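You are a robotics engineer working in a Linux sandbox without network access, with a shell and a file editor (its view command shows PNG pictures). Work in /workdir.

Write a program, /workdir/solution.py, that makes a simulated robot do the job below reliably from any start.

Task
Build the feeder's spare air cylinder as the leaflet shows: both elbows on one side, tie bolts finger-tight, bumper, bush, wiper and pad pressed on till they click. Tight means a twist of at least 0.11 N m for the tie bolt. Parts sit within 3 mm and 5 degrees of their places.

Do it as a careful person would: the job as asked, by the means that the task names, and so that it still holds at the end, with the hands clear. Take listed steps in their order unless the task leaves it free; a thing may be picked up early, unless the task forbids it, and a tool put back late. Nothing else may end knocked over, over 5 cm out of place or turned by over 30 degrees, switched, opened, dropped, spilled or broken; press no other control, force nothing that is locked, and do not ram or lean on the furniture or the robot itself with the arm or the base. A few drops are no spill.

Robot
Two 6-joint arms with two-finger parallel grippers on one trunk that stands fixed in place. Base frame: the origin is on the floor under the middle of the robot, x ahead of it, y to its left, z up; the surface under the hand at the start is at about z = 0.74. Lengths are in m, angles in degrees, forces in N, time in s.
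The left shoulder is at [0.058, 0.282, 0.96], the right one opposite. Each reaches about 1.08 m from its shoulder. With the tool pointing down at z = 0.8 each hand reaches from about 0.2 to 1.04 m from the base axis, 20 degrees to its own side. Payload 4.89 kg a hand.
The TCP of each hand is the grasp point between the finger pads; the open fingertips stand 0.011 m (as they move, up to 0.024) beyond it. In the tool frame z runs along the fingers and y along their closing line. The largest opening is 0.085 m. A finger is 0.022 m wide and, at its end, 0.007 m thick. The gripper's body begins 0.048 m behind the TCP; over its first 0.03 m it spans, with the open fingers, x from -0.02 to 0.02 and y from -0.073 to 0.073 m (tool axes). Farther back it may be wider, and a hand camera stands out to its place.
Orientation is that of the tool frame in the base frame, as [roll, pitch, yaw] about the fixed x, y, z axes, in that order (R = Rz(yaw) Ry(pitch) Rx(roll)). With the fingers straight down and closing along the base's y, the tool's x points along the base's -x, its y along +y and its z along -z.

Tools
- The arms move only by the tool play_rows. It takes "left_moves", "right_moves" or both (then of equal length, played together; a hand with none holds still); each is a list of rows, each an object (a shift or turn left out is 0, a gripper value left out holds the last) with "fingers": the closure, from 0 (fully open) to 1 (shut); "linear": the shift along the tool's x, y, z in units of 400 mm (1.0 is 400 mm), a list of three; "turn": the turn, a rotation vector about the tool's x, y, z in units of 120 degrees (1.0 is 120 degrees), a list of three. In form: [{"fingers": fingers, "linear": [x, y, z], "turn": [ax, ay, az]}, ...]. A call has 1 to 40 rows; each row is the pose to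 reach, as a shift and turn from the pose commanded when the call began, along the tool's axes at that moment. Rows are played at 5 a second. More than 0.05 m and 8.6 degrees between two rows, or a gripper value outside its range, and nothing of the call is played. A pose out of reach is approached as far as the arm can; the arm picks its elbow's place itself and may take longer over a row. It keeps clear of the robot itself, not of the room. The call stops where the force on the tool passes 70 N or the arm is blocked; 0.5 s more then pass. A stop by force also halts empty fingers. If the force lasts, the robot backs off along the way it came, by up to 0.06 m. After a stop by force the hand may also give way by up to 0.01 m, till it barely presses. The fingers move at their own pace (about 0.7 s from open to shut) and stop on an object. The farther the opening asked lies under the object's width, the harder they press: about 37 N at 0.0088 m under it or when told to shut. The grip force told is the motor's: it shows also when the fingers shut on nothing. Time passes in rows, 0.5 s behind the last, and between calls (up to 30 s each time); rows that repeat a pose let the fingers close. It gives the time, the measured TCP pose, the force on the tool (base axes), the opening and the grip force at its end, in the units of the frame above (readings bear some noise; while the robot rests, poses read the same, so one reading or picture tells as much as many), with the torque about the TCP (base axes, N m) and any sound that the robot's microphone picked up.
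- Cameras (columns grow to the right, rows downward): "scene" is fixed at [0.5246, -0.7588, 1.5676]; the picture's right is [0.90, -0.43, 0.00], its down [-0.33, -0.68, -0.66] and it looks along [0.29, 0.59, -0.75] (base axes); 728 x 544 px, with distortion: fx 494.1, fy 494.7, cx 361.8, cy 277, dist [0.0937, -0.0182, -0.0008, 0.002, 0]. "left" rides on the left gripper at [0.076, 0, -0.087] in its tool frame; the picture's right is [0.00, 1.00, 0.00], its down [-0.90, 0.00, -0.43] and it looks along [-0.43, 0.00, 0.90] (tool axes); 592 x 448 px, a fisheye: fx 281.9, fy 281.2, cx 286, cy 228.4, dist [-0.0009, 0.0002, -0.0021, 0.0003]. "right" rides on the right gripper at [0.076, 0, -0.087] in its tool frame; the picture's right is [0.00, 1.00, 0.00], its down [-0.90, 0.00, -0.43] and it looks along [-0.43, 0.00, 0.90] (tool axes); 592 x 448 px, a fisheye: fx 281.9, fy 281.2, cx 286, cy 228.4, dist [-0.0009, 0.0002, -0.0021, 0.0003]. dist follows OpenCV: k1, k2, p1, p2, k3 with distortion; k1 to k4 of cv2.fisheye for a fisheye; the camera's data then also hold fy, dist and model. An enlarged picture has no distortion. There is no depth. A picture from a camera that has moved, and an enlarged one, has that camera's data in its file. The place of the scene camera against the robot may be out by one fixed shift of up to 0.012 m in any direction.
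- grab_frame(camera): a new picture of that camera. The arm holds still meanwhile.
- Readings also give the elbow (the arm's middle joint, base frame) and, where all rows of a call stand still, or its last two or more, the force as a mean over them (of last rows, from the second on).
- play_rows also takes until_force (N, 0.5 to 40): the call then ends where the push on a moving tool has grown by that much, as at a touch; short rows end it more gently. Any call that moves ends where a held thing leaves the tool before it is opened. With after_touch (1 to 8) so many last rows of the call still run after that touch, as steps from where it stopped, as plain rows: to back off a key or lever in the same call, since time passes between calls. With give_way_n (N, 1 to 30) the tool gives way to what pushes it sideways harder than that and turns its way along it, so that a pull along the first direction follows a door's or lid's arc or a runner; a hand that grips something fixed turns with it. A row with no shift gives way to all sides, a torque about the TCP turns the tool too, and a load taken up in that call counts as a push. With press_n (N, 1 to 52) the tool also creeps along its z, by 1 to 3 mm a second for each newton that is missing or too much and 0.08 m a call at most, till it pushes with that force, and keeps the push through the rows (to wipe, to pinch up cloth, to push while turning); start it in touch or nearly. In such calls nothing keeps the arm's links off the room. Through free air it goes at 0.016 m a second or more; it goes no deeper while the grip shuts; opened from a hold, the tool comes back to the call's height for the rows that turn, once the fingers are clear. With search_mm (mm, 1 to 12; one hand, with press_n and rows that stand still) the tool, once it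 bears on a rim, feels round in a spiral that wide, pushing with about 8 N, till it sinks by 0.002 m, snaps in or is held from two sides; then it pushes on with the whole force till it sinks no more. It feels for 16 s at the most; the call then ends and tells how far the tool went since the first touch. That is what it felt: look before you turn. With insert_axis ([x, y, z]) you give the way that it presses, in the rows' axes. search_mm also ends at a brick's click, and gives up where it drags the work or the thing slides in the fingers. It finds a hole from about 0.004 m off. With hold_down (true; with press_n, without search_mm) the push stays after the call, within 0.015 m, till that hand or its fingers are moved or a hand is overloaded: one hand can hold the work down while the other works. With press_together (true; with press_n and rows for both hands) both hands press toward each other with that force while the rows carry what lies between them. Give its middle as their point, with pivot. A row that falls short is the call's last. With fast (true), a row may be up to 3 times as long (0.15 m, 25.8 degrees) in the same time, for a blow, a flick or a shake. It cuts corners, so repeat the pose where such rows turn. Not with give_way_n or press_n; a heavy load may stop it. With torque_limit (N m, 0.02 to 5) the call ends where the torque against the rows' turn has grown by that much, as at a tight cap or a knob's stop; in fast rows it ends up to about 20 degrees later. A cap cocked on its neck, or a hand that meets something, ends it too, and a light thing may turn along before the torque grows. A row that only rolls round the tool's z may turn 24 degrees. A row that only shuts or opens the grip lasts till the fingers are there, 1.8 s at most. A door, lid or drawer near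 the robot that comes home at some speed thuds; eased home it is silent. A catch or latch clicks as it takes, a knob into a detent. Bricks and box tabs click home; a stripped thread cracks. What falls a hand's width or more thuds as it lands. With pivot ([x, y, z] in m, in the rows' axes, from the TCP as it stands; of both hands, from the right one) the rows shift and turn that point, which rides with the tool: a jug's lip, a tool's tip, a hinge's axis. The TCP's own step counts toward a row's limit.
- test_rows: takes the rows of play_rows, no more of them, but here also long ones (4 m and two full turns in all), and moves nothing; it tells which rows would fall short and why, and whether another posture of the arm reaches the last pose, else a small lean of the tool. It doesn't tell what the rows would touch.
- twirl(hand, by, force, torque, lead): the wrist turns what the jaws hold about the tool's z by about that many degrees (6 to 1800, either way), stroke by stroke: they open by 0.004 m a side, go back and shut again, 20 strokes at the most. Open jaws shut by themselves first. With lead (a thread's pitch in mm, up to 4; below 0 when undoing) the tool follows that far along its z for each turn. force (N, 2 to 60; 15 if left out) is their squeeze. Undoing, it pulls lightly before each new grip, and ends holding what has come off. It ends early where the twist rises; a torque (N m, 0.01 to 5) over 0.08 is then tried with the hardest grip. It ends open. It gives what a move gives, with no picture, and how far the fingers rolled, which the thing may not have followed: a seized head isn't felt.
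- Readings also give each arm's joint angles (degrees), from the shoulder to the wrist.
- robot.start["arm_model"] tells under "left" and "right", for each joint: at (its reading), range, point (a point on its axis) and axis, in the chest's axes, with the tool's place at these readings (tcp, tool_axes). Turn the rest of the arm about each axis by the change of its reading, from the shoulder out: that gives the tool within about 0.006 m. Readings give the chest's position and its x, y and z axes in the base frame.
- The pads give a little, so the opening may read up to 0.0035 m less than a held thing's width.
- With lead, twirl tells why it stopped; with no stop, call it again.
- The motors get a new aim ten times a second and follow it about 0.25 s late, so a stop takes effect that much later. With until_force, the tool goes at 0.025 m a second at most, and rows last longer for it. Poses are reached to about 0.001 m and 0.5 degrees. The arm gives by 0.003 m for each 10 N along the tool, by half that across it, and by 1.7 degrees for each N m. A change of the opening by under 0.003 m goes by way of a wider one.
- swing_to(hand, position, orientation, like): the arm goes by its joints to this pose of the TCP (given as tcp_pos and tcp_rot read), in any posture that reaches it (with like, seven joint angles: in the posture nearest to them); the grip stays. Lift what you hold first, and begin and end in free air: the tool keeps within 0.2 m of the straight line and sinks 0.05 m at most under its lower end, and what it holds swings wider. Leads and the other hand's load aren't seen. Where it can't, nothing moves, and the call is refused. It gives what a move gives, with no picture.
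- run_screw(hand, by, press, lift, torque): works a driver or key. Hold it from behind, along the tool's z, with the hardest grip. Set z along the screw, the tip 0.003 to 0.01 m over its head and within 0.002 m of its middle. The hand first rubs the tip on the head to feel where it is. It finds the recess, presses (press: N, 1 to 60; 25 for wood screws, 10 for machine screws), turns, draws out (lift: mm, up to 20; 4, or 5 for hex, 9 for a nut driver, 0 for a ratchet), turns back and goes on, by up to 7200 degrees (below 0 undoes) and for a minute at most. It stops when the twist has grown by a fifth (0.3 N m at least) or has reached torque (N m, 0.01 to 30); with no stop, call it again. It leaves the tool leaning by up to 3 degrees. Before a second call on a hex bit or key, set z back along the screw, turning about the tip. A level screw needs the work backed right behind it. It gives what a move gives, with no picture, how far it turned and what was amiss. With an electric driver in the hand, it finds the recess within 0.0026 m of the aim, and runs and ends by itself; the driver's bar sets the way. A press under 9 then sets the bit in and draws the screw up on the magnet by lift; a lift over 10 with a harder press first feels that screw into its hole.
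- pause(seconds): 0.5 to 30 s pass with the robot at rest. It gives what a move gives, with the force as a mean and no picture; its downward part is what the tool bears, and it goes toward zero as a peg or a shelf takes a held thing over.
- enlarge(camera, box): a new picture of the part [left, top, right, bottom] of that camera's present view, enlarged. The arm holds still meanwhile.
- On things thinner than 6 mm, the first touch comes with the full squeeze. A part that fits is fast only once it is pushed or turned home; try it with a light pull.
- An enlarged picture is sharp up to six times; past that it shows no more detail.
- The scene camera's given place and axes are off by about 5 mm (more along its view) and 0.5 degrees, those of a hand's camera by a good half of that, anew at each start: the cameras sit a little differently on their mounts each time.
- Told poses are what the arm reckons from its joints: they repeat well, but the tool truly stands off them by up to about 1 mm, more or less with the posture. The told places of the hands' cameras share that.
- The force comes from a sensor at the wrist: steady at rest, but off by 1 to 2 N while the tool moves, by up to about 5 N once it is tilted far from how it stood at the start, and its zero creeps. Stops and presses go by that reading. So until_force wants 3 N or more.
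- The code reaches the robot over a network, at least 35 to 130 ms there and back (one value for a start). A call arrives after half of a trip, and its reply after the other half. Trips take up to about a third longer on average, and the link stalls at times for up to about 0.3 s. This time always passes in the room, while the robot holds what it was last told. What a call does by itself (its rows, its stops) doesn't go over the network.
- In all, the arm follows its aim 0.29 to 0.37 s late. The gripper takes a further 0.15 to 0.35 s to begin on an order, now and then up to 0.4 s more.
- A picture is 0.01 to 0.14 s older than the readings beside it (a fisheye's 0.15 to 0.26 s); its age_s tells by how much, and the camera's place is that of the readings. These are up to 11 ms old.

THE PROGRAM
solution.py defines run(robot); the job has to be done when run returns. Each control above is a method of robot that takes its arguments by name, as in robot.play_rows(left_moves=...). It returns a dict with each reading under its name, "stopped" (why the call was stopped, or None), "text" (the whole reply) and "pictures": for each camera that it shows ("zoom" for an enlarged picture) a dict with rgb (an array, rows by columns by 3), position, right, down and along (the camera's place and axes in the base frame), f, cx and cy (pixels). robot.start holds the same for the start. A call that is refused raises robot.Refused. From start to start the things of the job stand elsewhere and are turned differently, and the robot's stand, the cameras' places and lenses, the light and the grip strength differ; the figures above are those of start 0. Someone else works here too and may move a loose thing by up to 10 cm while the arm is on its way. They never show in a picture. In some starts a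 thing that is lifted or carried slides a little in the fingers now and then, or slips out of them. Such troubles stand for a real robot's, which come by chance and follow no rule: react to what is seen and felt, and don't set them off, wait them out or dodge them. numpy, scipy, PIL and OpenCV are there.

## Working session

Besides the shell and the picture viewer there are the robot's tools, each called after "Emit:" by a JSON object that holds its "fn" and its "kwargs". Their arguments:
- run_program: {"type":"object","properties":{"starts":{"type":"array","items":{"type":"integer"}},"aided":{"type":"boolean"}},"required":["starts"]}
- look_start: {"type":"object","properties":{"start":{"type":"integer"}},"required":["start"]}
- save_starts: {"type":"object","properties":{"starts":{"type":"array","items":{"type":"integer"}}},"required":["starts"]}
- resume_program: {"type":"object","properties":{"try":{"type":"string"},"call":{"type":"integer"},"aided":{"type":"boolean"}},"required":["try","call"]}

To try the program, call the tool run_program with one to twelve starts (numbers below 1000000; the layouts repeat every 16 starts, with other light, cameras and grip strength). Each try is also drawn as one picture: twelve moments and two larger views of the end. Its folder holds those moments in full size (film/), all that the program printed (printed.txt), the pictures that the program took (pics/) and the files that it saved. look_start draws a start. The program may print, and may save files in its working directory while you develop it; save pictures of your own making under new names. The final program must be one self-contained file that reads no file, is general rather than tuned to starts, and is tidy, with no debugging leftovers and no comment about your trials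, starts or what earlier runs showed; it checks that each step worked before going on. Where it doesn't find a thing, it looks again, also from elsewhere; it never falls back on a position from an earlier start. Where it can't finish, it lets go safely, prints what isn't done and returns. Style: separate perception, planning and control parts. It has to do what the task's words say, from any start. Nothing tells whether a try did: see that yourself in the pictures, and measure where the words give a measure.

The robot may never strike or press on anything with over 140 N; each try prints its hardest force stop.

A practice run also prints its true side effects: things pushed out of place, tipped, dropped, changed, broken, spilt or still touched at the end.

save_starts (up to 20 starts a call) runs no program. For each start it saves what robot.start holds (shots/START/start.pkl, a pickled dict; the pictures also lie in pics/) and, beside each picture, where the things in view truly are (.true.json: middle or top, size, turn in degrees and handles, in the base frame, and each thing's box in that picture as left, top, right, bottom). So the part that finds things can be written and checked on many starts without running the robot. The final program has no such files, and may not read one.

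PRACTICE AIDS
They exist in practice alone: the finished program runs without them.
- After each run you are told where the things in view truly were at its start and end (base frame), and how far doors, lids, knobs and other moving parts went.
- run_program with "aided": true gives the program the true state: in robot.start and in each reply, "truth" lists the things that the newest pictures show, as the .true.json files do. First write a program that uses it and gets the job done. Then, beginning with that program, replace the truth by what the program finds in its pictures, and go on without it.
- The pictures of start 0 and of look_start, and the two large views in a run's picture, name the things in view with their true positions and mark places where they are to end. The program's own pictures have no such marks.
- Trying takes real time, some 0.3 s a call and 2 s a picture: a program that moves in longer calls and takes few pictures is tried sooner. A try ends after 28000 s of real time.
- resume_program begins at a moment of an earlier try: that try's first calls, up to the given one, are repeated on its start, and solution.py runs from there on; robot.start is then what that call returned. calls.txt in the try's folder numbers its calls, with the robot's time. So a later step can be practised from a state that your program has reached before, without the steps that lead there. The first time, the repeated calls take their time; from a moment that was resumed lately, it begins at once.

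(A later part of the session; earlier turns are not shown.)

```bash
cd /workdir && ls dev && wc -l dev/*.py && cat dev/mk.sh && cat dev/g_job.py
```

```text
a_model.py
b_shape.py
base.py
cam.py
crop.py
d1_top.py
d2_eyes.py
d_fit.py
dbg.py
e1.py
e2.py
e3.py
e_plan.py
f_ctrl.py
g.py
g_job.py
j1.py
lay.py
lib.py
m1.py
m2.py
m3.py
mk.sh
mont.py
nt.sh
old
rec.py
show.py
spy.py
t1.py
t2.py
t3.py
t4.py
t5.py
t6.py
t7.py
t8.py
tr.sh
   101 dev/a_model.py
   265 dev/b_shape.py
    52 dev/base.py
    19 dev/cam.py
     9 dev/crop.py
   185 dev/d1_top.py
   121 dev/d2_eyes.py
   257 dev/d_fit.py
    34 dev/dbg.py
    15 dev/e1.py
    27 dev/e2.py
    31 dev/e3.py
   360 dev/e_plan.py
   238 dev/f_ctrl.py
    12 dev/g.py
   270 dev/g_job.py
   146 dev/j1.py
    15 dev/lay.py
    20 dev/lib.py
     5 dev/m1.py
    27 dev/m2.py
    10 dev/m3.py
     7 dev/mont.py
    33 dev/rec.py
    12 dev/show.py
    47 dev/spy.py
    29 dev/t1.py
    23 dev/t2.py
    24 dev/t3.py
    26 dev/t4.py
    22 dev/t5.py
    25 dev/t6.py
     6 dev/t7.py
     7 dev/t8.py
  2480 total
#!/bin/bash
# mk.sh [dev files...]
cd /workdir/dev
cat a_model.py b_shape.py d_fit.py d1_top.py d2_eyes.py e_plan.py f_ctrl.py g_job.py "$@" > ../solution.py
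python3 -m py_compile ../solution.py; python3 -m pyflakes ../solution.py 2>/dev/null | head


# ======================================================================================
# The job
# ======================================================================================

class Job:
    """Takes the leaflet's steps in order, and checks each before going on."""

    ATTEMPTS = 7
    SURVEY_SPOTS = {"left": [(0.58, 0.3), (0.88, 0.3), (0.88, 0.0)], "right": [(0.58, -0.36), (0.88, -0.36), (0.58, -0.02)]}

    def __init__(self, robot):
        self.bench = Bench(BENCH_HEIGHT)
        self.planner = Planner(robot.start, self.bench)
        self.eyes = Eyes(robot, self.bench)
        readings = dict(robot.start)
        self.hands = {hand: Hand(robot, hand, readings, self.planner) for hand in HANDS}
        self.surveys = 0
        self.unfinished = []

    def park(self, hand):
        rest = self.planner.rest(hand)
        if np.linalg.norm(self.hands[hand].tool.p - rest.p) > 0.02:
            self.hands[hand].travel(rest)

    def use(self, hand):
        """That hand, with the other one out of its way."""
        self.park(HANDS[1 - HANDS.index(hand)])
        return self.hands[hand]

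    # ---- finding things

    def survey(self):
        """Maps the loose things anew, each time from slightly different spots."""
        shift = about_z(130 * self.surveys)[:2, 0] * (0.06 if self.surveys else 0.0)
        self.surveys += 1
        views = []
        for hand, spots in self.SURVEY_SPOTS.items():
            arm = self.use(hand)
            for spot in spots:
                arm.travel(self.planner.lookout(hand, *(spot + shift)))
                if arm.opening < 0.08:
                    arm.set_opening(FULL_OPENING)
                views.append(self.eyes.wide(arm))
        before = {thing: self.bench.places.pop(thing) for thing in self.bench.loose()}
        survey = Survey(views, self.bench)
        survey.enter_all()
        self.bench.places = {**{thing: frame for thing, frame in before.items() if thing not in BOLTS}, **self.bench.places}
        return survey

    def prepare(self):
        """Maps the bench and calibrates both cameras on the fixture."""
        for hand, arm in self.hands.items():
            arm.glide(self.planner.rest(hand), 0.04)
        survey = self.survey()
        while self.surveys < 3 and not all(thing in self.bench.places for thing in (FIXTURE, *RACKS, *LEAFLET_ORDER)):
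            survey = self.survey()
        if FIXTURE not in self.bench.places:
            raise Trouble("the fixture was not found")
        sightings = [self.calibrate(self.use(hand)) for hand in HANDS]
        self.bench.places[FIXTURE] = Frame(np.mean([sighting.frame.p for sighting in sightings], axis=0),
                                           Rotation.from_matrix([s.frame.R for s in sightings]).mean().as_matrix())
        for view in survey.views:
            view.frame = view.frame.nudged(self.eyes.mounts[view.hand])
        survey.refine()

    def calibrate(self, arm):
        for _ in range(3):
            views = []
            for pose in self.planner.viewpoints(arm.hand, self.bench.fixture.p + 0.04 * UP):
                arm.travel(pose)
                views.append(self.eyes.close_up(arm, FIXTURE.shape, self.bench.fixture, 0.016, (0.035, 1)))
            sighting = self.eyes.calibrate(arm.hand, views)
            if sighting.support > 0.5:
                self.bench.places[FIXTURE] = sighting.frame
                return sighting
        raise Trouble("the fixture could not be measured")

    def locate(self, part):
        """Makes sure from above that the part, and what stands round it, are where the map has them."""
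        if part in self.bench.places:
            x, y, _ = self.bench.places[part].p
            arm = self.use("left" if y > 0 else "right")
            arm.travel(self.planner.lookout(arm.hand, x - 0.02, y))
            gone = self.eyes.missing(self.eyes.wide(arm))
            if not gone:
                return
            for thing in gone:
                del self.bench.places[thing]
        self.survey()
        if part not in self.bench.places:
            raise Trouble(f"the {part.name} was not found")

    def sight(self, arm, part):
        """Measures the part from just above it."""
        sighting = self.eyes.standing(arm, part)
        if sighting.support < 0.5:
            del self.bench.places[part]
            raise Trouble(f"the {part.name} is not where it was")
        leaning_seal = part is SEAL and sighting.frame.lean > 4
        self.bench.places[part] = downhill(sighting.frame) if leaning_seal else sighting.frame
        return self.bench.places[part]

    # ---- fetching a part

    def prise_seal(self):
        """The seal sits too close round its peg to be gripped till one side of it is lifted."""
        way = self.planner.prising(self.bench.places[SEAL])
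        if way is None:
            raise Trouble("there is no room to get at the seal")
        arm, side = self.use(way.hand), np.sign(way.tilt)
        arm.set_opening(way.opening)
        arm.travel(prising_pose(self.bench.places[SEAL], way.yaw, side, 34, 30))
        frame = self.sight(arm, SEAL)
        if self.bench.on_peg(frame):
            self.bench.places[SEAL] = prised(frame, way.yaw, side)
            arm.prise(frame, way)

    def take(self, part, grasp):
        """Grips the part and, unless it is on the assembly already, lifts it clear."""
        arm, planned = self.use(grasp.hand), grasp.tool(part, self.bench.places[part])
        arm.set_opening(grasp.opening)
        arm.travel(planned.shifted((part.shape.height - part.grip * MM + 0.028) * UP))
        frame = self.sight(arm, part)
        turned = np.degrees(Rotation.from_matrix(planned.R.T @ grasp.tool(part, frame).R).magnitude())
        if turned > 20 or (part is SEAL and self.bench.on_peg(frame)) or not self.planner.still_clear(part, frame, grasp):
            raise Trouble(f"the {part.name} does not lie as expected")
        arm.grip(part, frame, grasp)
        del self.bench.places[part]
        self.origin = frame
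        if part is SEAL or not self.bench.threaded(part, frame):
            arm.glide(arm.aim.shifted(lift_for(part) * (frame.axis if part in BOLTS else UP)), 0.01)
        return arm

    def set_down(self, arm, pose):
        part = arm.part
        arm.travel(pose.shifted(lift_for(part) * UP))
        arm.feel(pose.shifted(-0.004 * UP), 0.003, 7)
        self.bench.places[part] = arm.held
        arm.let_go()
        arm.rise(part.shape.height - part.grip * MM + 0.028)

    def fetch(self, part):
        """Takes the part in a way that lets it be fitted; gives the hand and the seat, turned to suit."""
        if part not in self.bench.places or not self.bench.threaded(part, self.bench.places[part]):
            self.locate(part)
        if part is SEAL and self.bench.on_peg(self.bench.places[part]):
            self.prise_seal()
        _, take, fit = self.planner.transfer(part, self.bench.places[part])
        if take is None:
            detour = self.planner.detour(part, self.bench.places[part])
            if detour is None:
                raise Trouble(f"there is no room to take the {part.name}")
            first, put, spot = detour
            self.set_down(self.take(part, first), put.tool(part, spot))
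            _, take, fit = self.planner.transfer(part, self.bench.places[part])
            if take is None:
                raise Trouble(f"there is still no room to take the {part.name}")
        return self.take(part, take), self.bench.seat(part) @ upright([0, 0, 0], fit.yaw - take.yaw)

    # ---- fitting a part

    def regauge(self, arm):
        """Measures how the part sits in the fingers."""
        sighting, view = self.eyes.in_hand(arm)
        if sighting.support > 0.7:
            arm.hold = arm.tool.inverse() @ sighting.frame
        return view

    def insert(self, arm, seat):
        """Brings the held part down to its seat."""
        part = arm.part
        for fresh in (not self.bench.threaded(part, arm.held), True):
            offset = np.zeros(3)
            if fresh:
                arm.travel(arm.carrying(seat.shifted((part.entry * MM + HOVER) * UP)))
                view = self.regauge(arm)
                if part in BOLTS and not arm.lower(seat, self.eyes.bolt_hole(arm, view), part.entry - 8, part.entry - 4):
                    continue
            if arm.lower(seat, offset, -4, 13 if part is SEAL else 4 if part.clicks else 2.2):
                if not part.clicks or arm.press_home():
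                    return
        raise Trouble(f"the {part.name} does not go home")

    def tamp_seal(self, arm):
        yaw, opening = tool_angles(arm.aim.R)[0], 0.052
        place = self.bench.seat(SEAL).p + (SEAL.shape.height + fingertip(opening)) * UP
        for turn in (0, -90 * np.sign(yaw or 1)):
            arm.tamp(Frame(place, tool_turn(yaw + turn, 0)), opening, 6)

    def confirm(self, arm, part):
        """Looks whether the part that was let go sits on its seat."""
        sighting = self.eyes.at_seat(arm, part)
        if part is SEAL and self.bench.threaded(part, sighting.frame) and not self.bench.seated(part, sighting.frame):
            self.tamp_seal(arm)
            sighting = self.eyes.at_seat(arm, part)
        if sighting.support < 0.3:
            del self.bench.places[part]
            raise Trouble(f"the {part.name} is not on the assembly")
        if sighting.support > 0.6 and not self.bench.seated(part, sighting.frame):
            self.bench.places[part] = sighting.frame
            raise Trouble(f"the {part.name} does not sit right")
        if part.clicks and arm.clicks < 1:
            raise Trouble(f"the {part.name} has come loose")

    def attempt(self, part):
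        arm, seat = self.fetch(part)
        self.insert(arm, seat)
        self.bench.places[part] = self.bench.seat(part)
        arm.let_go()
        arm.rise(part.shape.height - part.grip * MM + 0.022)
        self.confirm(arm, part)
        self.bench.fitted.append(part)

    def free_hands(self):
        """Puts down what a hand still holds, notes where a lost part may be, and draws the fingers off."""
        for arm in self.hands.values():
            part = arm.part
            if part and arm.holds(part):
                self.set_down(arm, arm.carrying(self.origin))
            elif part:
                for frame in (self.origin, self.bench.seat(part)):
                    if np.linalg.norm((arm.held.p - frame.p)[:2]) < 0.012:
                        self.bench.places[part] = frame
                arm.let_go()

    def fit(self, part):
        for _ in range(self.ATTEMPTS):
            try:
                self.free_hands()
                return self.attempt(part)
            except Trouble as trouble:
                print(f"Trying again: {trouble}.")
        raise Trouble(f"the {part.name} could not be fitted")

    def tighten(self, bolt, strokes):
        grasp = self.planner.turning(bolt)
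        if grasp is None:
            raise Trouble(f"no hand can turn {bolt.name}")
        return self.use(grasp.hand).tighten(bolt, self.bench.seat(bolt), grasp, strokes)

    def tighten_all(self):
        """Tightens the bolts crosswise; one that does not bite is set in anew."""
        for bolt in BOLTS:
            if not self.tighten(bolt, 38):
                self.unfinished.append(f"{bolt.name} is not tight")

    def build(self):
        self.prepare()
        for part in LEAFLET_ORDER:
            self.fit(part)
            if part is BOLTS[-1]:
                self.tighten_all()

    def leave(self):
        self.free_hands()
        for hand in HANDS:
            self.park(hand)


def run(robot):
    job = Job(robot)
    for stage in (job.build, job.leave):
        try:
            stage()
        except Trouble as trouble:
            print(f"Stopped: {trouble}.")
    undone = [f"the {part.name} is not fitted" for part in LEAFLET_ORDER if part not in job.bench.fitted] + job.unfinished
    print("Not done: " + "; ".join(undone) + "." if undone else "The cylinder is built.")
```

```bash
cd /workdir && cat dev/f_ctrl.py
```

```text
# ======================================================================================
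# Control
# ======================================================================================

TWIST = 0.135            # N m: the 0.11 that makes a bolt tight, and a margin for the sensor


class Trouble(Exception):
    """A step did not work."""


class Arm:
    """Moves one hand and keeps its readings. aim is the pose that the robot was last told to hold."""

    def __init__(self, robot, hand, readings, planner):
        self.robot, self.hand, self.readings, self.planner = robot, hand, readings, planner
        self.model = planner.arms[hand]
        self.part, self.hold = None, None
        self.aim = self.tool
        self.clicks = 0

    def call(self, control, **arguments):
        try:
            reply = getattr(self.robot, control)(**arguments)
        except self.robot.Refused as refusal:
            self.aim = self.tool
            raise Trouble(f"a move was refused ({refusal})") from refusal
        self.readings.update(reply)
        self.clicks += reply["text"].count("snap") - reply["text"].count("pop")
        return reply

    def reading(self, name):
        return self.readings[f"{self.hand}_{name}"]

    @property
    def tool(self):
        turn = Rotation.from_euler("xyz", self.reading("tcp_rot"), degrees=True)
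        return Frame(np.array(self.reading("tcp_pos")), turn.as_matrix())

    @property
    def opening(self):
        return self.reading("opening")

    @property
    def held(self):
        """Where the held part is."""
        return self.tool @ self.hold

    def holds(self, part):
        return -0.0045 < self.opening - part.width * MM < 0.002 and self.reading("finger_force") > 3

    def track_aim(self, asked, touched):
        """The joints stick a little, so a reading near the pose asked for counts only in part."""
        tool = self.tool
        shift, turn = tool.p - asked.p, Rotation.from_matrix(tool.R @ asked.R.T)
        share = np.where((np.abs(shift) > 1.5 * MM) | (touched & (UP > 0)), 1.0, 0.25)
        turn = turn if turn.magnitude() > np.radians(1.0) else Rotation.from_rotvec(0.25 * turn.as_rotvec())
        self.aim = Frame(asked.p + share * shift, turn.as_matrix() @ asked.R)

    def play(self, poses, **options):
        """Plays the poses as rows; tells why that stopped early, if it did."""
        poses = [pose for a, b in zip([self.aim] + poses, poses) for pose in self.model.between(a, b, 0.045, 8)]
        for first in range(0, len(poses), 40):
            batch = poses[first:first + 40]
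            steps = [self.aim.inverse() @ pose for pose in batch]
            rows = [{"linear": (step.p / 0.4).tolist(),
                     "turn": (Rotation.from_matrix(step.R).as_rotvec(degrees=True) / 120).tolist()} for step in steps]
            stopped = self.call("play_rows", **{self.hand + "_moves": rows}, **options)["stopped"]
            if stopped and "now the measured one" in stopped:
                self.aim = self.tool
            else:
                self.track_aim(batch[-1], bool(stopped) or "press_n" in options)
            if self.part and not self.holds(self.part):
                raise Trouble(f"the {self.part.name} left the fingers")
            if stopped:
                return stopped
        return None

    def glide(self, goal, step=0.02, **options):
        return self.play(self.model.between(self.aim, goal, step), **options)

    def rise(self, height, step=0.02):
        """Goes straight up, as far as the arm reaches."""
        poses = self.model.between(self.aim, self.aim.shifted(height * UP), step)
        return self.play([pose for pose in poses if self.model.posture(pose)])

    def feel(self, goal, step=0.004, force=4.5):
        """Moves slowly towards goal; tells whether something was met on the way."""
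        return self.glide(goal, step, until_force=force) is not None

    def travel(self, goal):
        """Goes by a clear way to the goal, or as near to it as the arm reaches."""
        goal, load = self.model.within_reach(goal, 0.004), self.part and (self.part.shape, self.hold)
        path = goal and self.planner.route(self.hand, self.aim, goal, self.opening, load)
        if path is None:
            raise Trouble("there is no clear way for the hand")
        stopped = self.play(path + path[-1:])
        if stopped or np.linalg.norm(self.tool.p - goal.p) > 0.015:
            raise Trouble(f"the hand did not arrive ({stopped or 'out of reach'})")

    def set_opening(self, opening):
        closure = float(np.clip(1 - opening / FULL_OPENING, 0, 1))
        self.call("play_rows", **{self.hand + "_moves": [{"fingers": closure}]})

    def press(self, force, rows=6):
        """Pushes straight down with that force."""
        self.play([self.aim] * rows, press_n=force, insert_axis=(-self.aim.R[2]).tolist())

    def wait(self):
        self.call("pause", seconds=0.5)


def ring_of(radius, count):
    return [radius * about_z(360 * k / count)[:, 0] for k in range(count)]


class Hand(Arm):
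    """The handiwork that the job needs."""

    PECKS = ring_of(1.2 * MM, 6) + ring_of(2.4 * MM, 10)
    PRISING_PATH = [(30, -3.5), (27, -3.5), (27, -3.5), (26, -1.5), (25, 0.5), (24, 2.5), (22, 3.5), (20, 3.5),
                    (20, 3.5), (26, 3.5), (26, 12), (26, 25)]

    def prise(self, frame, way):
        """Slides a fingertip under the seal and pushes that side of it up onto its peg."""
        def pose(away, rise):
            return prising_pose(frame, way.yaw, np.sign(way.tilt), away, rise)

        self.glide(pose(34, 20))
        self.feel(pose(34, -3.5))
        self.play([pose(away, rise) for away, rise in self.PRISING_PATH])

    def grip(self, part, frame, grasp):
        """Comes down on the part from right above it and shuts the fingers."""
        goal = grasp.tool(part, frame)
        self.glide(goal.shifted((part.shape.height - part.grip * MM + 0.008) * frame.axis))
        if part is SEAL:
            self.glide(goal.shifted(0.005 * UP))
            self.feel(goal.shifted(-0.006 * UP), 0.001, 3)
        elif self.feel(goal) and self.tool.p[2] > goal.p[2] + 0.003:
            raise Trouble(f"the fingers met something on the way to the {part.name}")
        self.set_opening(0)
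        if not self.holds(part):
            self.set_opening(grasp.opening)
            raise Trouble(f"the fingers did not get the {part.name}")
        hold = self.tool.inverse() @ frame
        if part is not SEAL:
            hold = hold.shifted([0, -hold.to_world(part.grip * MM * UP)[1], 0])
        self.part, self.hold, self.clicks = part, hold, 0

    def let_go(self):
        part, self.part = self.part, None
        self.set_opening(part.width * MM + 0.008)

    def carrying(self, frame):
        """The tool's pose that puts the held part at the frame."""
        return frame @ self.hold.inverse()

    def height_over(self, seat):
        return (self.held.p[2] - seat.p[2]) / MM

    def peck(self, seat, offset, start, end):
        """Lowers the held part, offset beside its seat, between two heights (mm) or till it bears."""
        def pose(height):
            return self.carrying(seat.shifted(offset + height * MM * UP))

        light = self.part is SEAL or self.part in BOLTS
        self.glide(pose(start))
        for _ in range(4):
            if not self.feel(pose(end), 0.005, 4 if light else 7) or light or self.clicked():
                break
            met = self.height_over(seat)
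            self.press(10)
            if self.height_over(seat) > met - 1.5:
                break
        return self.height_over(seat)

    def lower(self, seat, offset, depth, home):
        """Lowers the held part towards depth (mm over its seat) till it is under home; feels round where it sticks."""
        stuck = self.peck(seat, offset, min(self.height_over(seat), self.part.entry + 4), depth)
        pecks = list(self.PECKS)
        while stuck > home and not self.clicked():
            if not pecks:
                return False
            beside = offset + pecks.pop(0)
            self.rise(0.003)
            height = self.peck(seat, beside, stuck + 3, depth)
            if height < max(stuck - 2.5, home):
                stuck, offset, pecks = height, beside, list(self.PECKS)
        return True

    def clicked(self):
        return self.part.clicks and self.clicks > 0

    def press_home(self):
        """Presses harder and harder till the part clicks."""
        for force in (10, 14, 19, 25, 32):
            if not self.clicked():
                self.press(force)
        return self.clicked()

    def tamp(self, pose, opening, force):
        """Presses on something with the tips of the fingers, which end at the pose."""
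        self.set_opening(opening)
        self.travel(pose.shifted(0.02 * UP))
        if self.feel(pose.shifted(-0.002 * UP), 0.003):
            self.press(force, 10)
        self.rise(0.03)

    def tighten(self, bolt, seat, grasp, strokes):
        """Turns the bolt stroke by stroke; tells whether it has borne the twist that is wanted."""
        def pose(swing):
            return stroke_pose(bolt, seat, grasp.yaw, grasp.tilt, swing)

        over = self.model.within_reach(pose(0).shifted(0.02 * UP), 0.004)
        self.set_opening(grasp.opening + 0.008)
        self.travel(over)
        if self.feel(pose(0)) and self.tool.p[2] > pose(0).p[2] + 0.003:
            raise Trouble(f"the fingers met something on the way to {bolt.name}")
        self.set_opening(grasp.opening)
        firm, tight = 0, False
        while strokes and firm < (3 if tight else 6):
            strokes -= 1
            self.glide(pose(STROKE))
            self.set_opening(0)
            if not self.holds(bolt):
                self.set_opening(grasp.opening)
                raise Trouble(f"the fingers did not get {bolt.name}")
            slack = self.reading("torque")[2]
            stopped = self.glide(pose(-STROKE), torque_limit=TWIST + 0.03 * tight)
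            tight = tight or "torque" in (stopped or "")
            firm = firm + 1 if stopped or self.reading("torque")[2] - slack > 0.06 else 0
            self.set_opening(grasp.opening)
        self.glide(pose(0))
        self.glide(over)
        return tight
```

```bash
cd /workdir && cat dev/e_plan.py
```

```text
# ======================================================================================
# Planning
# ======================================================================================

HOVER = 0.018            # gap under a carried part while it is measured over the assembly
PRISING_OPENING = 0.03
STROKE = 30              # the hand turns a bolt from this angle to its negative


class ArmModel:
    """Where an arm's links lie for a tool pose, with the elbow up."""

    def __init__(self, model, chest):
        points = np.array(model["point"]) + chest
        across, wrist_axis, roll_axis = (np.array(model["axis"][k]) for k in (1, 5, 6))

        def in_plane(v):
            return np.linalg.norm(v - (v @ across) * across)

        self.base = points[0]
        self.upper, self.fore = in_plane(points[3] - points[1]), in_plane(points[4] - points[3])
        self.offset = (points[5] - self.base) @ across
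        self.wrist = abs((points[6] - points[5]) @ wrist_axis)
        self.tool = abs((np.array(model["tcp"]) + chest - points[5]) @ roll_axis)

    def posture(self, tool):
        """Spare reach, the last joint's angle and the links as (end, end, radius); None if out of reach."""
        wrist = tool.p - self.tool * tool.axis
        x, y, _ = wrist - self.base
        if np.hypot(x, y) < 0.2:
            return None
        bearing = np.arctan2(y, x) - np.arcsin(self.offset / np.hypot(x, y))
        ahead, left, _ = about_z(np.degrees(bearing)).T
        inward = left * np.sign(self.offset)
        knuckle = unit(np.cross(tool.axis, left))
        bend = wrist - self.wrist * knuckle
        end = bend - self.offset * left
        forward, rise = (end - self.base) @ ahead, end[2] - self.base[2]
        far = np.hypot(forward, rise)
        spare = self.upper + self.fore - far
        roll = np.degrees(np.arctan2(np.cross(-knuckle, tool.R[:, 0]) @ tool.axis, -knuckle @ tool.R[:, 0]))
        if spare < 0.003 or forward < 0.16 or abs(tool.axis @ left) > 0.85 or abs(roll) > 168:
            return None
        lift = np.arctan2(rise, forward) + np.arccos((self.upper ** 2 + far ** 2 - self.fore ** 2) / (2 * self.upper * far))
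        elbow = self.base + self.upper * (np.cos(lift) * ahead + np.sin(lift) * UP)
        links = [(tool.p - 0.13 * tool.axis, wrist - 0.02 * tool.axis, 0.042),
                 (wrist, bend - 0.02 * knuckle, 0.047),
                 (bend, end - 0.015 * inward, 0.05),
                 (end, elbow, 0.052),
                 (elbow + 0.02 * inward, elbow + 0.15 * inward, 0.07),
                 (elbow + 0.138 * inward, self.base + 0.138 * inward, 0.065)]
        return spare, roll, links

    def within_reach(self, tool, spare=0.008):
        """The pose, drawn level towards the middle of the arm's range as far as it has to be."""
        way = unit((tool.p - self.base) * [1, 1, 0])
        way *= -1 if np.linalg.norm((tool.p - self.base)[:2]) > 0.58 else 1
        for pull in np.arange(0, 0.25, 0.005):
            posture = self.posture(tool.shifted(pull * way))
            if posture and posture[0] >= spare:
                return tool.shifted(pull * way)
        return None

    def angles(self, tool):
        """Yaw, tilt and roll, with the yaw counted on the side where the last joint has it."""
        angles, (x, y, _) = tool_angles(tool.R), tool.p - self.tool * tool.axis - self.base
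        bearing = np.degrees(np.arctan2(y, x) - np.arcsin(self.offset / max(np.hypot(x, y), 0.2)))
        return np.r_[bearing + wrapped(angles[0] - bearing), angles[1:]]

    def between(self, start, goal, step=0.04, turn=7.0):
        """Poses from just after start to goal; a thing that is upright at both ends stays so."""
        first, last = self.angles(start), self.angles(goal)
        count = int(max(np.linalg.norm(goal.p - start.p) / step, np.linalg.norm(last - first) / turn)) + 1
        return [Frame(start.p + s * (goal.p - start.p), tool_turn(*(first + s * (last - first))))
                for s in np.arange(1, count + 1) / count]


def box_distances(points, boxes):
    gaps = np.maximum(np.maximum(boxes[:, None, :, 0] - points, points - boxes[:, None, :, 1]), 0)
    return np.sqrt((gaps ** 2).sum(-1).min(1, initial=1.0))


def line_distance(points, a, b):
    along = np.clip((points - a) @ (b - a) / ((b - a) @ (b - a)), 0, 1)
    return np.sqrt(((points - a - along[:, None] * (b - a)) ** 2).sum(1).min(initial=1.0))


HAND_FITTINGS = np.array([[(0.064, 0.099), (-0.021, 0.021), (-0.116, -0.082)],
                          [(0.03, 0.07), (-0.012, 0.012), (-0.128, -0.1)],
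                          [(-0.055, -0.03), (-0.019, 0.019), (-0.121, -0.082)],
                          [(-0.034, 0.034), (-0.034, 0.034), (-0.13, -0.094)]])


def grip_point(part, tilt):
    """Where the part's foot lies in the tool frame when it is held upright with that tilt."""
    sine = np.sin(np.radians(tilt))
    crossing = 0.011 * np.sin(np.radians(np.clip(2 * tilt, -90, 90)))
    rise = part.grip * MM + 0.011 * abs(sine) - crossing * sine
    return np.array([crossing, 0, fingertip(part.width * MM - 0.001)]) - rise * tool_turn(0, tilt)[2]


def tool_for(part, frame, yaw, tilt):
    """The tool's pose that holds the part where it is, with yaw and tilt in the part's own axes."""
    if part is SEAL:
        turn = tool_turn(0, 0, tilt)
        wall = np.array([0, -0.026 * np.sign(tilt), 0.0])
        return frame @ upright([0, 0, 0], yaw) @ Frame(wall - turn[:, 2] * fingertip(0.013), turn)
    turn = frame.R @ tool_turn(yaw, tilt)
    return Frame(frame.p - turn @ grip_point(part, tilt), turn)


def lift_for(part):
    """How far a part is lifted straight up before it is carried off."""
    return 0.06 if part in BOLTS else 0.035


def stroke_pose(bolt, seat, yaw, tilt, swing):
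    """The pose on the bolt's head, swung from the middle of a stroke."""
    return tool_for(bolt, seat.shifted(0.003 * UP), yaw + swing, tilt)


def prising_pose(frame, yaw, side, away, rise):
    """The pose that puts one slanting fingertip away and rise (mm) from the middle of the seal's foot."""
    turn = tool_turn(0, 0, 40 * side)
    finger = np.array([0, -side * PRISING_OPENING / 2, fingertip(PRISING_OPENING)])
    return frame @ upright([0, 0, 0], yaw) @ Frame(np.array([0, -side * away, rise]) * MM - turn @ finger, turn)


def prised(frame, yaw, side):
    """Where the seal lies once that finger has lifted one side of it onto the peg."""
    return downhill((frame @ upright([0, 0, 0], yaw)).nudged([0, 0.006 * side, 0.001, -np.radians(10) * side, 0, 0]))


@dataclass(frozen=True)
class Grasp:
    """A way to come at a part, with yaw and tilt in the part's own axes."""
    hand: str
    yaw: float
    tilt: float
    opening: float
    cost: float = 0.0

    def tool(self, part, frame):
        return tool_for(part, frame, self.yaw, self.tilt)


def cheapest(grasps):
    return min((grasp for grasp in grasps if grasp and np.isfinite(grasp.cost)), key=lambda grasp: grasp.cost, default=None)


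class Planner:
    """Chooses grasps, viewpoints and routes that are within reach and clear of everything known."""

    YAWS = np.arange(-180, 180, 15)

    def __init__(self, start, bench):
        self.arms = {hand: ArmModel(start["arm_model"][hand], np.array(start["chest position"])) for hand in HANDS}
        self.bench = bench

    def rest(self, hand):
        base = self.arms[hand].base
        return Frame(np.array([base[0] + 0.3, 0.3 if hand == "left" else -0.48, self.bench.height + 0.36]), tool_turn(0, 0))

    def lookout(self, hand, x, y):
        """A pose high over the bench from where the camera sees all round (x, y)."""
        place = np.array([np.clip(x, 0.45, 0.88), np.clip(y, -0.45, 0.38), self.bench.height + 0.35])
        return self.arms[hand].within_reach(Frame(place, tool_turn(0, 5 if x > 0.8 else 0)))

    def viewpoints(self, hand, point):
        """Poses from which the camera looks at the point from different sides and distances."""
        points, side = self.obstacles(hand), 1 if hand == "right" else -1
        for yaw, tilt, nearest in ((0, 35, 0.17), (-70, 0, 0.17), (-70, -10, 0.3), (0, -15, 0.32), (110, -10, 0.3), (100, 0, 0.17)):
            turn = tool_turn(yaw * side, tilt)
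            for far in np.arange(nearest, 0.45, 0.03):
                pose = self.arms[hand].within_reach(Frame(point - turn @ (CAMERA_PLACE + far * CAMERA_LOOK), turn))
                if pose and min(self.clearance(hand, pose, FULL_OPENING, points)) > 0.04:
                    yield pose
                    break

    def obstacles(self, hand, *without):
        """Points on all that this hand has to keep clear of, the other arm at rest included."""
        other = HANDS[1 - HANDS.index(hand)]
        rest = self.rest(other)
        ball = unit(box_surface(np.array([(-1.0, 1.0)] * 3), 0.8))
        links = self.arms[other].posture(rest)[2] + [(rest.p + 0.05 * UP, rest.p + 0.1 * UP, 0.09)]
        skin = [centre + radius * ball for a, b, radius in links for centre in np.linspace(a, b, 6)]
        return np.vstack([self.bench.points(*without)] + skin)

    def clearance(self, hand, tool, opening, points, load=None, room=True):
        """Least gaps of the fingertips and of all the rest to the points and, with room, to bench and wall."""
        posture = self.arms[hand].posture(tool)
        if posture is None:
            return -1.0, -1.0
        floor, wall = (self.bench.height, self.bench.wall) if room else (-np.inf, np.inf)
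        boxes = np.vstack([Gripper(opening).boxes, HAND_FITTINGS])
        near = tool.to_local(points[((points - (tool.p - 0.05 * tool.axis)) ** 2).sum(1) < 0.17 ** 2])
        over_floor = tool.p[2] + (boxes * tool.R[2][:, None]).min(2).sum(1) - floor
        off_wall = wall - tool.p[1] - (boxes * tool.R[1][:, None]).max(2).sum(1)
        gaps = np.min([box_distances(near, boxes), over_floor, off_wall], axis=0)
        tips = np.isin(np.arange(len(boxes)), (0, 1, 5, 6))
        rest = [gaps[~tips].min()]
        for a, b, radius in posture[2]:
            near = points[((points > np.minimum(a, b) - 0.11) & (points < np.maximum(a, b) + 0.11)).all(1)]
            rest.append(min(line_distance(near, a, b), min(a[2], b[2]) - floor, wall - max(a[1], b[1])) - radius)
        if load:
            shape, frame = load[0], tool @ load[1]
            local = frame.to_local(points)
            beside = np.maximum(np.hypot(local[:, 0], local[:, 1]) - shape.span, 0)
            rest.append(np.hypot(beside, np.maximum(np.abs(local[:, 2] - shape.height / 2) - shape.height / 2, 0)).min())
        return gaps[tips].min(), min(rest)

    def column_cost(self, hand, tool, opening, points, rise):
        """The cost of coming straight down to a pose from rise above it; infinite if that can't be done."""
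        postures = [self.arms[hand].posture(tool.shifted(h * UP)) for h in (0, rise)]
        if None in postures:
            return np.inf
        tips, rest = 1.0, 1.0
        for h in np.linspace(0, rise, int(rise / 0.04) + 2):
            gaps = self.clearance(hand, tool.shifted(h * UP), opening, points)
            tips, rest = min(tips, gaps[0]), min(rest, gaps[1])
            if tips < 0.0015 or rest < 0.004:
                return np.inf
        spare = min(posture[0] for posture in postures)
        return (max(0, 1 - tips / 0.005) + 3 * max(0, 1 - rest / 0.025) ** 2 + 6 * max(0, 1 - rest / 0.008)
                + 2 * max(0, 1 - spare / 0.04) ** 2 + 0.5 * (postures[0][1] / 150) ** 2 + self._rod_cost(hand, tool, opening, points))

    def _rod_cost(self, hand, tool, opening, points):
        """The loose rod falls at a touch, so it is given more room than other things."""
        if ROD not in self.bench.loose():
            return 0.0
        near = points[np.linalg.norm((points - self.bench.places[ROD].p)[:, :2], axis=1) < 0.026]
        gap = min(self.clearance(hand, tool, opening, near, room=False))
        return 5 * max(0, 1 - gap / 0.03) ** 2

    def best_grasp(self, hand, part, frame, tilt, yaws, opening, rise):
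        """The cheapest grasp with one of the yaws, or with any yaw if none are given."""
        def best_of(choices):
            return cheapest(Grasp(hand, yaw, tilt, opening, self.column_cost(
                hand, tool_for(part, frame, yaw, tilt), opening, points, rise)) for yaw in choices)

        points = self.obstacles(hand, part)
        best = best_of(yaws or self.YAWS)
        if not yaws and (best is None or best.cost > 1.5):
            best = cheapest([best, best_of(self.YAWS + 5), best_of(self.YAWS + 10)])
        return best

    def taking(self, hand, part, frame, tilt, yaws=None):
        """The best way to take the part from that frame, or to put it there."""
        if part is SEAL:
            high_side = [-90 * np.sign(tilt)] if frame.lean > 4 else yaws
            return self.best_grasp(hand, part, frame.shifted(0.004 * UP), tilt, high_side, 0.018, lift_for(part))
        if part is CAP:
            yaws = yaws or [0, 180]
        return self.best_grasp(hand, part, frame, tilt, yaws, part.width * MM + 0.014, lift_for(part))

    def still_clear(self, part, frame, grasp):
        """Whether a chosen grasp keeps off other things now that the part has been measured."""
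        tool = grasp.tool(part, frame).shifted(0.004 * UP)
        return min(self.clearance(grasp.hand, tool, grasp.opening, self.obstacles(grasp.hand, part))) > 0.001

    def fitting(self, hand, part, tilt):
        """The best way to hold the part at its seat."""
        seat = self.bench.seat(part).shifted((0.014 if part is SEAL else 0.003) * UP)
        yaws = [yaw for yaw in ([0, 180] if part is CAP else self.YAWS) if abs(wrapped(yaw + seat.heading)) < 110]
        return self.best_grasp(hand, part, seat, tilt, yaws, part.width * MM + 0.007, part.entry * MM + HOVER)

    def _across(self, hand, frame):
        return 5 * max(0.0, -frame.p[1] * np.sign(self.arms[hand].base[1]))

    def transfer(self, part, frame):
        """The best pair of grasps, at the frame and at the part's seat, as (cost, take, fit)."""
        best = (np.inf, None, None)
        for rank, tilt in enumerate(part.tilts):
            for hand in sorted(HANDS, key=lambda hand: self._across(hand, frame)):
                handicap = 0.4 * rank + self._across(hand, frame)
                fit = handicap + 1.0 < best[0] and self.fitting(hand, part, tilt)
                take = fit and self.taking(hand, part, frame, tilt, [fit.yaw] if part is CAP else None)
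                if take and take.cost + fit.cost + handicap < best[0]:
                    best = (take.cost + fit.cost + handicap, take, fit)
        return best

    def free_spots(self, hand, part):
        """Frames on the bare bench where the part may be put down, handiest first."""
        (near, far), (right, left) = self.bench.edges
        x, y = np.mgrid[near + 0.08:far - 0.2:0.03, right + 0.1:left - 0.15:0.03]
        spots = np.c_[x.ravel(), y.ravel()]
        room = cKDTree(self.bench.points(part)[:, :2]).query(spots)[0]
        handy = np.array([0.62, 0.6 * self.arms[hand].base[1]])
        order = np.argsort(np.linalg.norm(spots - handy, axis=1) - 2 * np.minimum(room, 0.13))
        return [upright(np.r_[spots[k], self.bench.height]) for k in order if room[k] > part.shape.span + 0.03]

    def detour(self, part, frame):
        """A way to move the part to a spot from where it can be fitted, as (take, put, spot)."""
        takes = [self.taking(hand, part, frame, tilt) for hand in HANDS
                 for tilt in (part.tilts if part is SEAL else (0, 15, 30, 45))]
        take = cheapest(take and replace(take, cost=take.cost + abs(take.tilt) / 40 + self._across(take.hand, frame))
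                        for take in takes)
        for spot in self.free_spots(take.hand, part)[:60] if take else ():
            if part is CAP:
                turned = [spot @ upright([0, 0, 0], self.bench.fixture.heading + turn) for turn in (0, 45, -45)]
            else:
                turned = [spot]
            for place in turned:
                put = self.taking(take.hand, part, place, take.tilt, [take.yaw] if part is CAP else None)
                onward = put and self.transfer(part, place)[1]
                if onward and onward.cost < 1.5:
                    return take, put, place
        return None

    def prising(self, frame):
        """The best side from which to lift the seal's edge onto its peg; the tilt's sign tells the finger."""
        hand = min(HANDS, key=lambda hand: self._across(hand, frame))
        points, grasps = self.obstacles(hand, SEAL, PEG_BOARD), []
        for yaw in self.YAWS:
            for tilt in SEAL.tilts:
                side = np.sign(tilt)
                cost = self.column_cost(hand, prising_pose(frame, yaw, side, 38, 0), PRISING_OPENING, points, 0.03)
                take = np.isfinite(cost) and self.taking(hand, SEAL, prised(frame, yaw, side), tilt)
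                grasps.append(take and Grasp(hand, yaw, tilt, PRISING_OPENING, cost + take.cost))
        return cheapest(grasps)

    def turning(self, bolt):
        """The grasp, in the middle of a stroke, whose fingers close across the way to the rod."""
        seat = self.bench.seat(bolt)
        x, y = BOLT_PLACES[BOLTS.index(bolt)]
        yaw = wrapped(np.degrees(np.arctan2(y, x)) + seat.heading, 180) - seat.heading
        grasps = []
        for hand in HANDS:
            points = self.obstacles(hand, bolt, ROD)
            for tilt in (0, 3):
                cost = sum(self.column_cost(hand, stroke_pose(bolt, seat, yaw, tilt, swing), 0.021, points, 0.005)
                           for swing in (-STROKE, STROKE))
                grasps.append(Grasp(hand, yaw, tilt, 0.021, cost + tilt))
        return cheapest(grasps)

    def route(self, hand, start, goal, opening, load=None):
        """Poses from start to goal: up, across and down, as low as is clear of things."""
        points, arm, wanted = self.obstacles(hand), self.arms[hand], 0.035
        lowest = max(start.p[2], goal.p[2])
        best = (0.004, None)
        for level in np.arange(lowest, max(lowest, self.bench.height + 0.46) + 0.01, 0.03):
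            over = [pose.shifted((level - pose.p[2]) * UP) for pose in (start, goal)]
            legs = [arm.between(start, over[0]), arm.between(*over), arm.between(over[1], goal)]
            path = [arm.within_reach(pose, 0.004) for leg in legs for pose in leg]
            if any(pose is None for pose in path):
                continue
            gap = wanted
            for k, pose in enumerate(path):
                plumb = any(np.linalg.norm((pose.p - end.p)[:2]) < 1e-4 for end in (start, goal))
                if not plumb or len(legs[0]) - 1 <= k < len(legs[0]) + len(legs[1]):
                    gap = min(gap, *self.clearance(hand, pose, opening, points, load))
                if gap <= best[0]:
                    break
            if gap >= wanted:
                return path
            if gap > best[0] + 0.001:
                best = (gap, path)
        return best[1]
```

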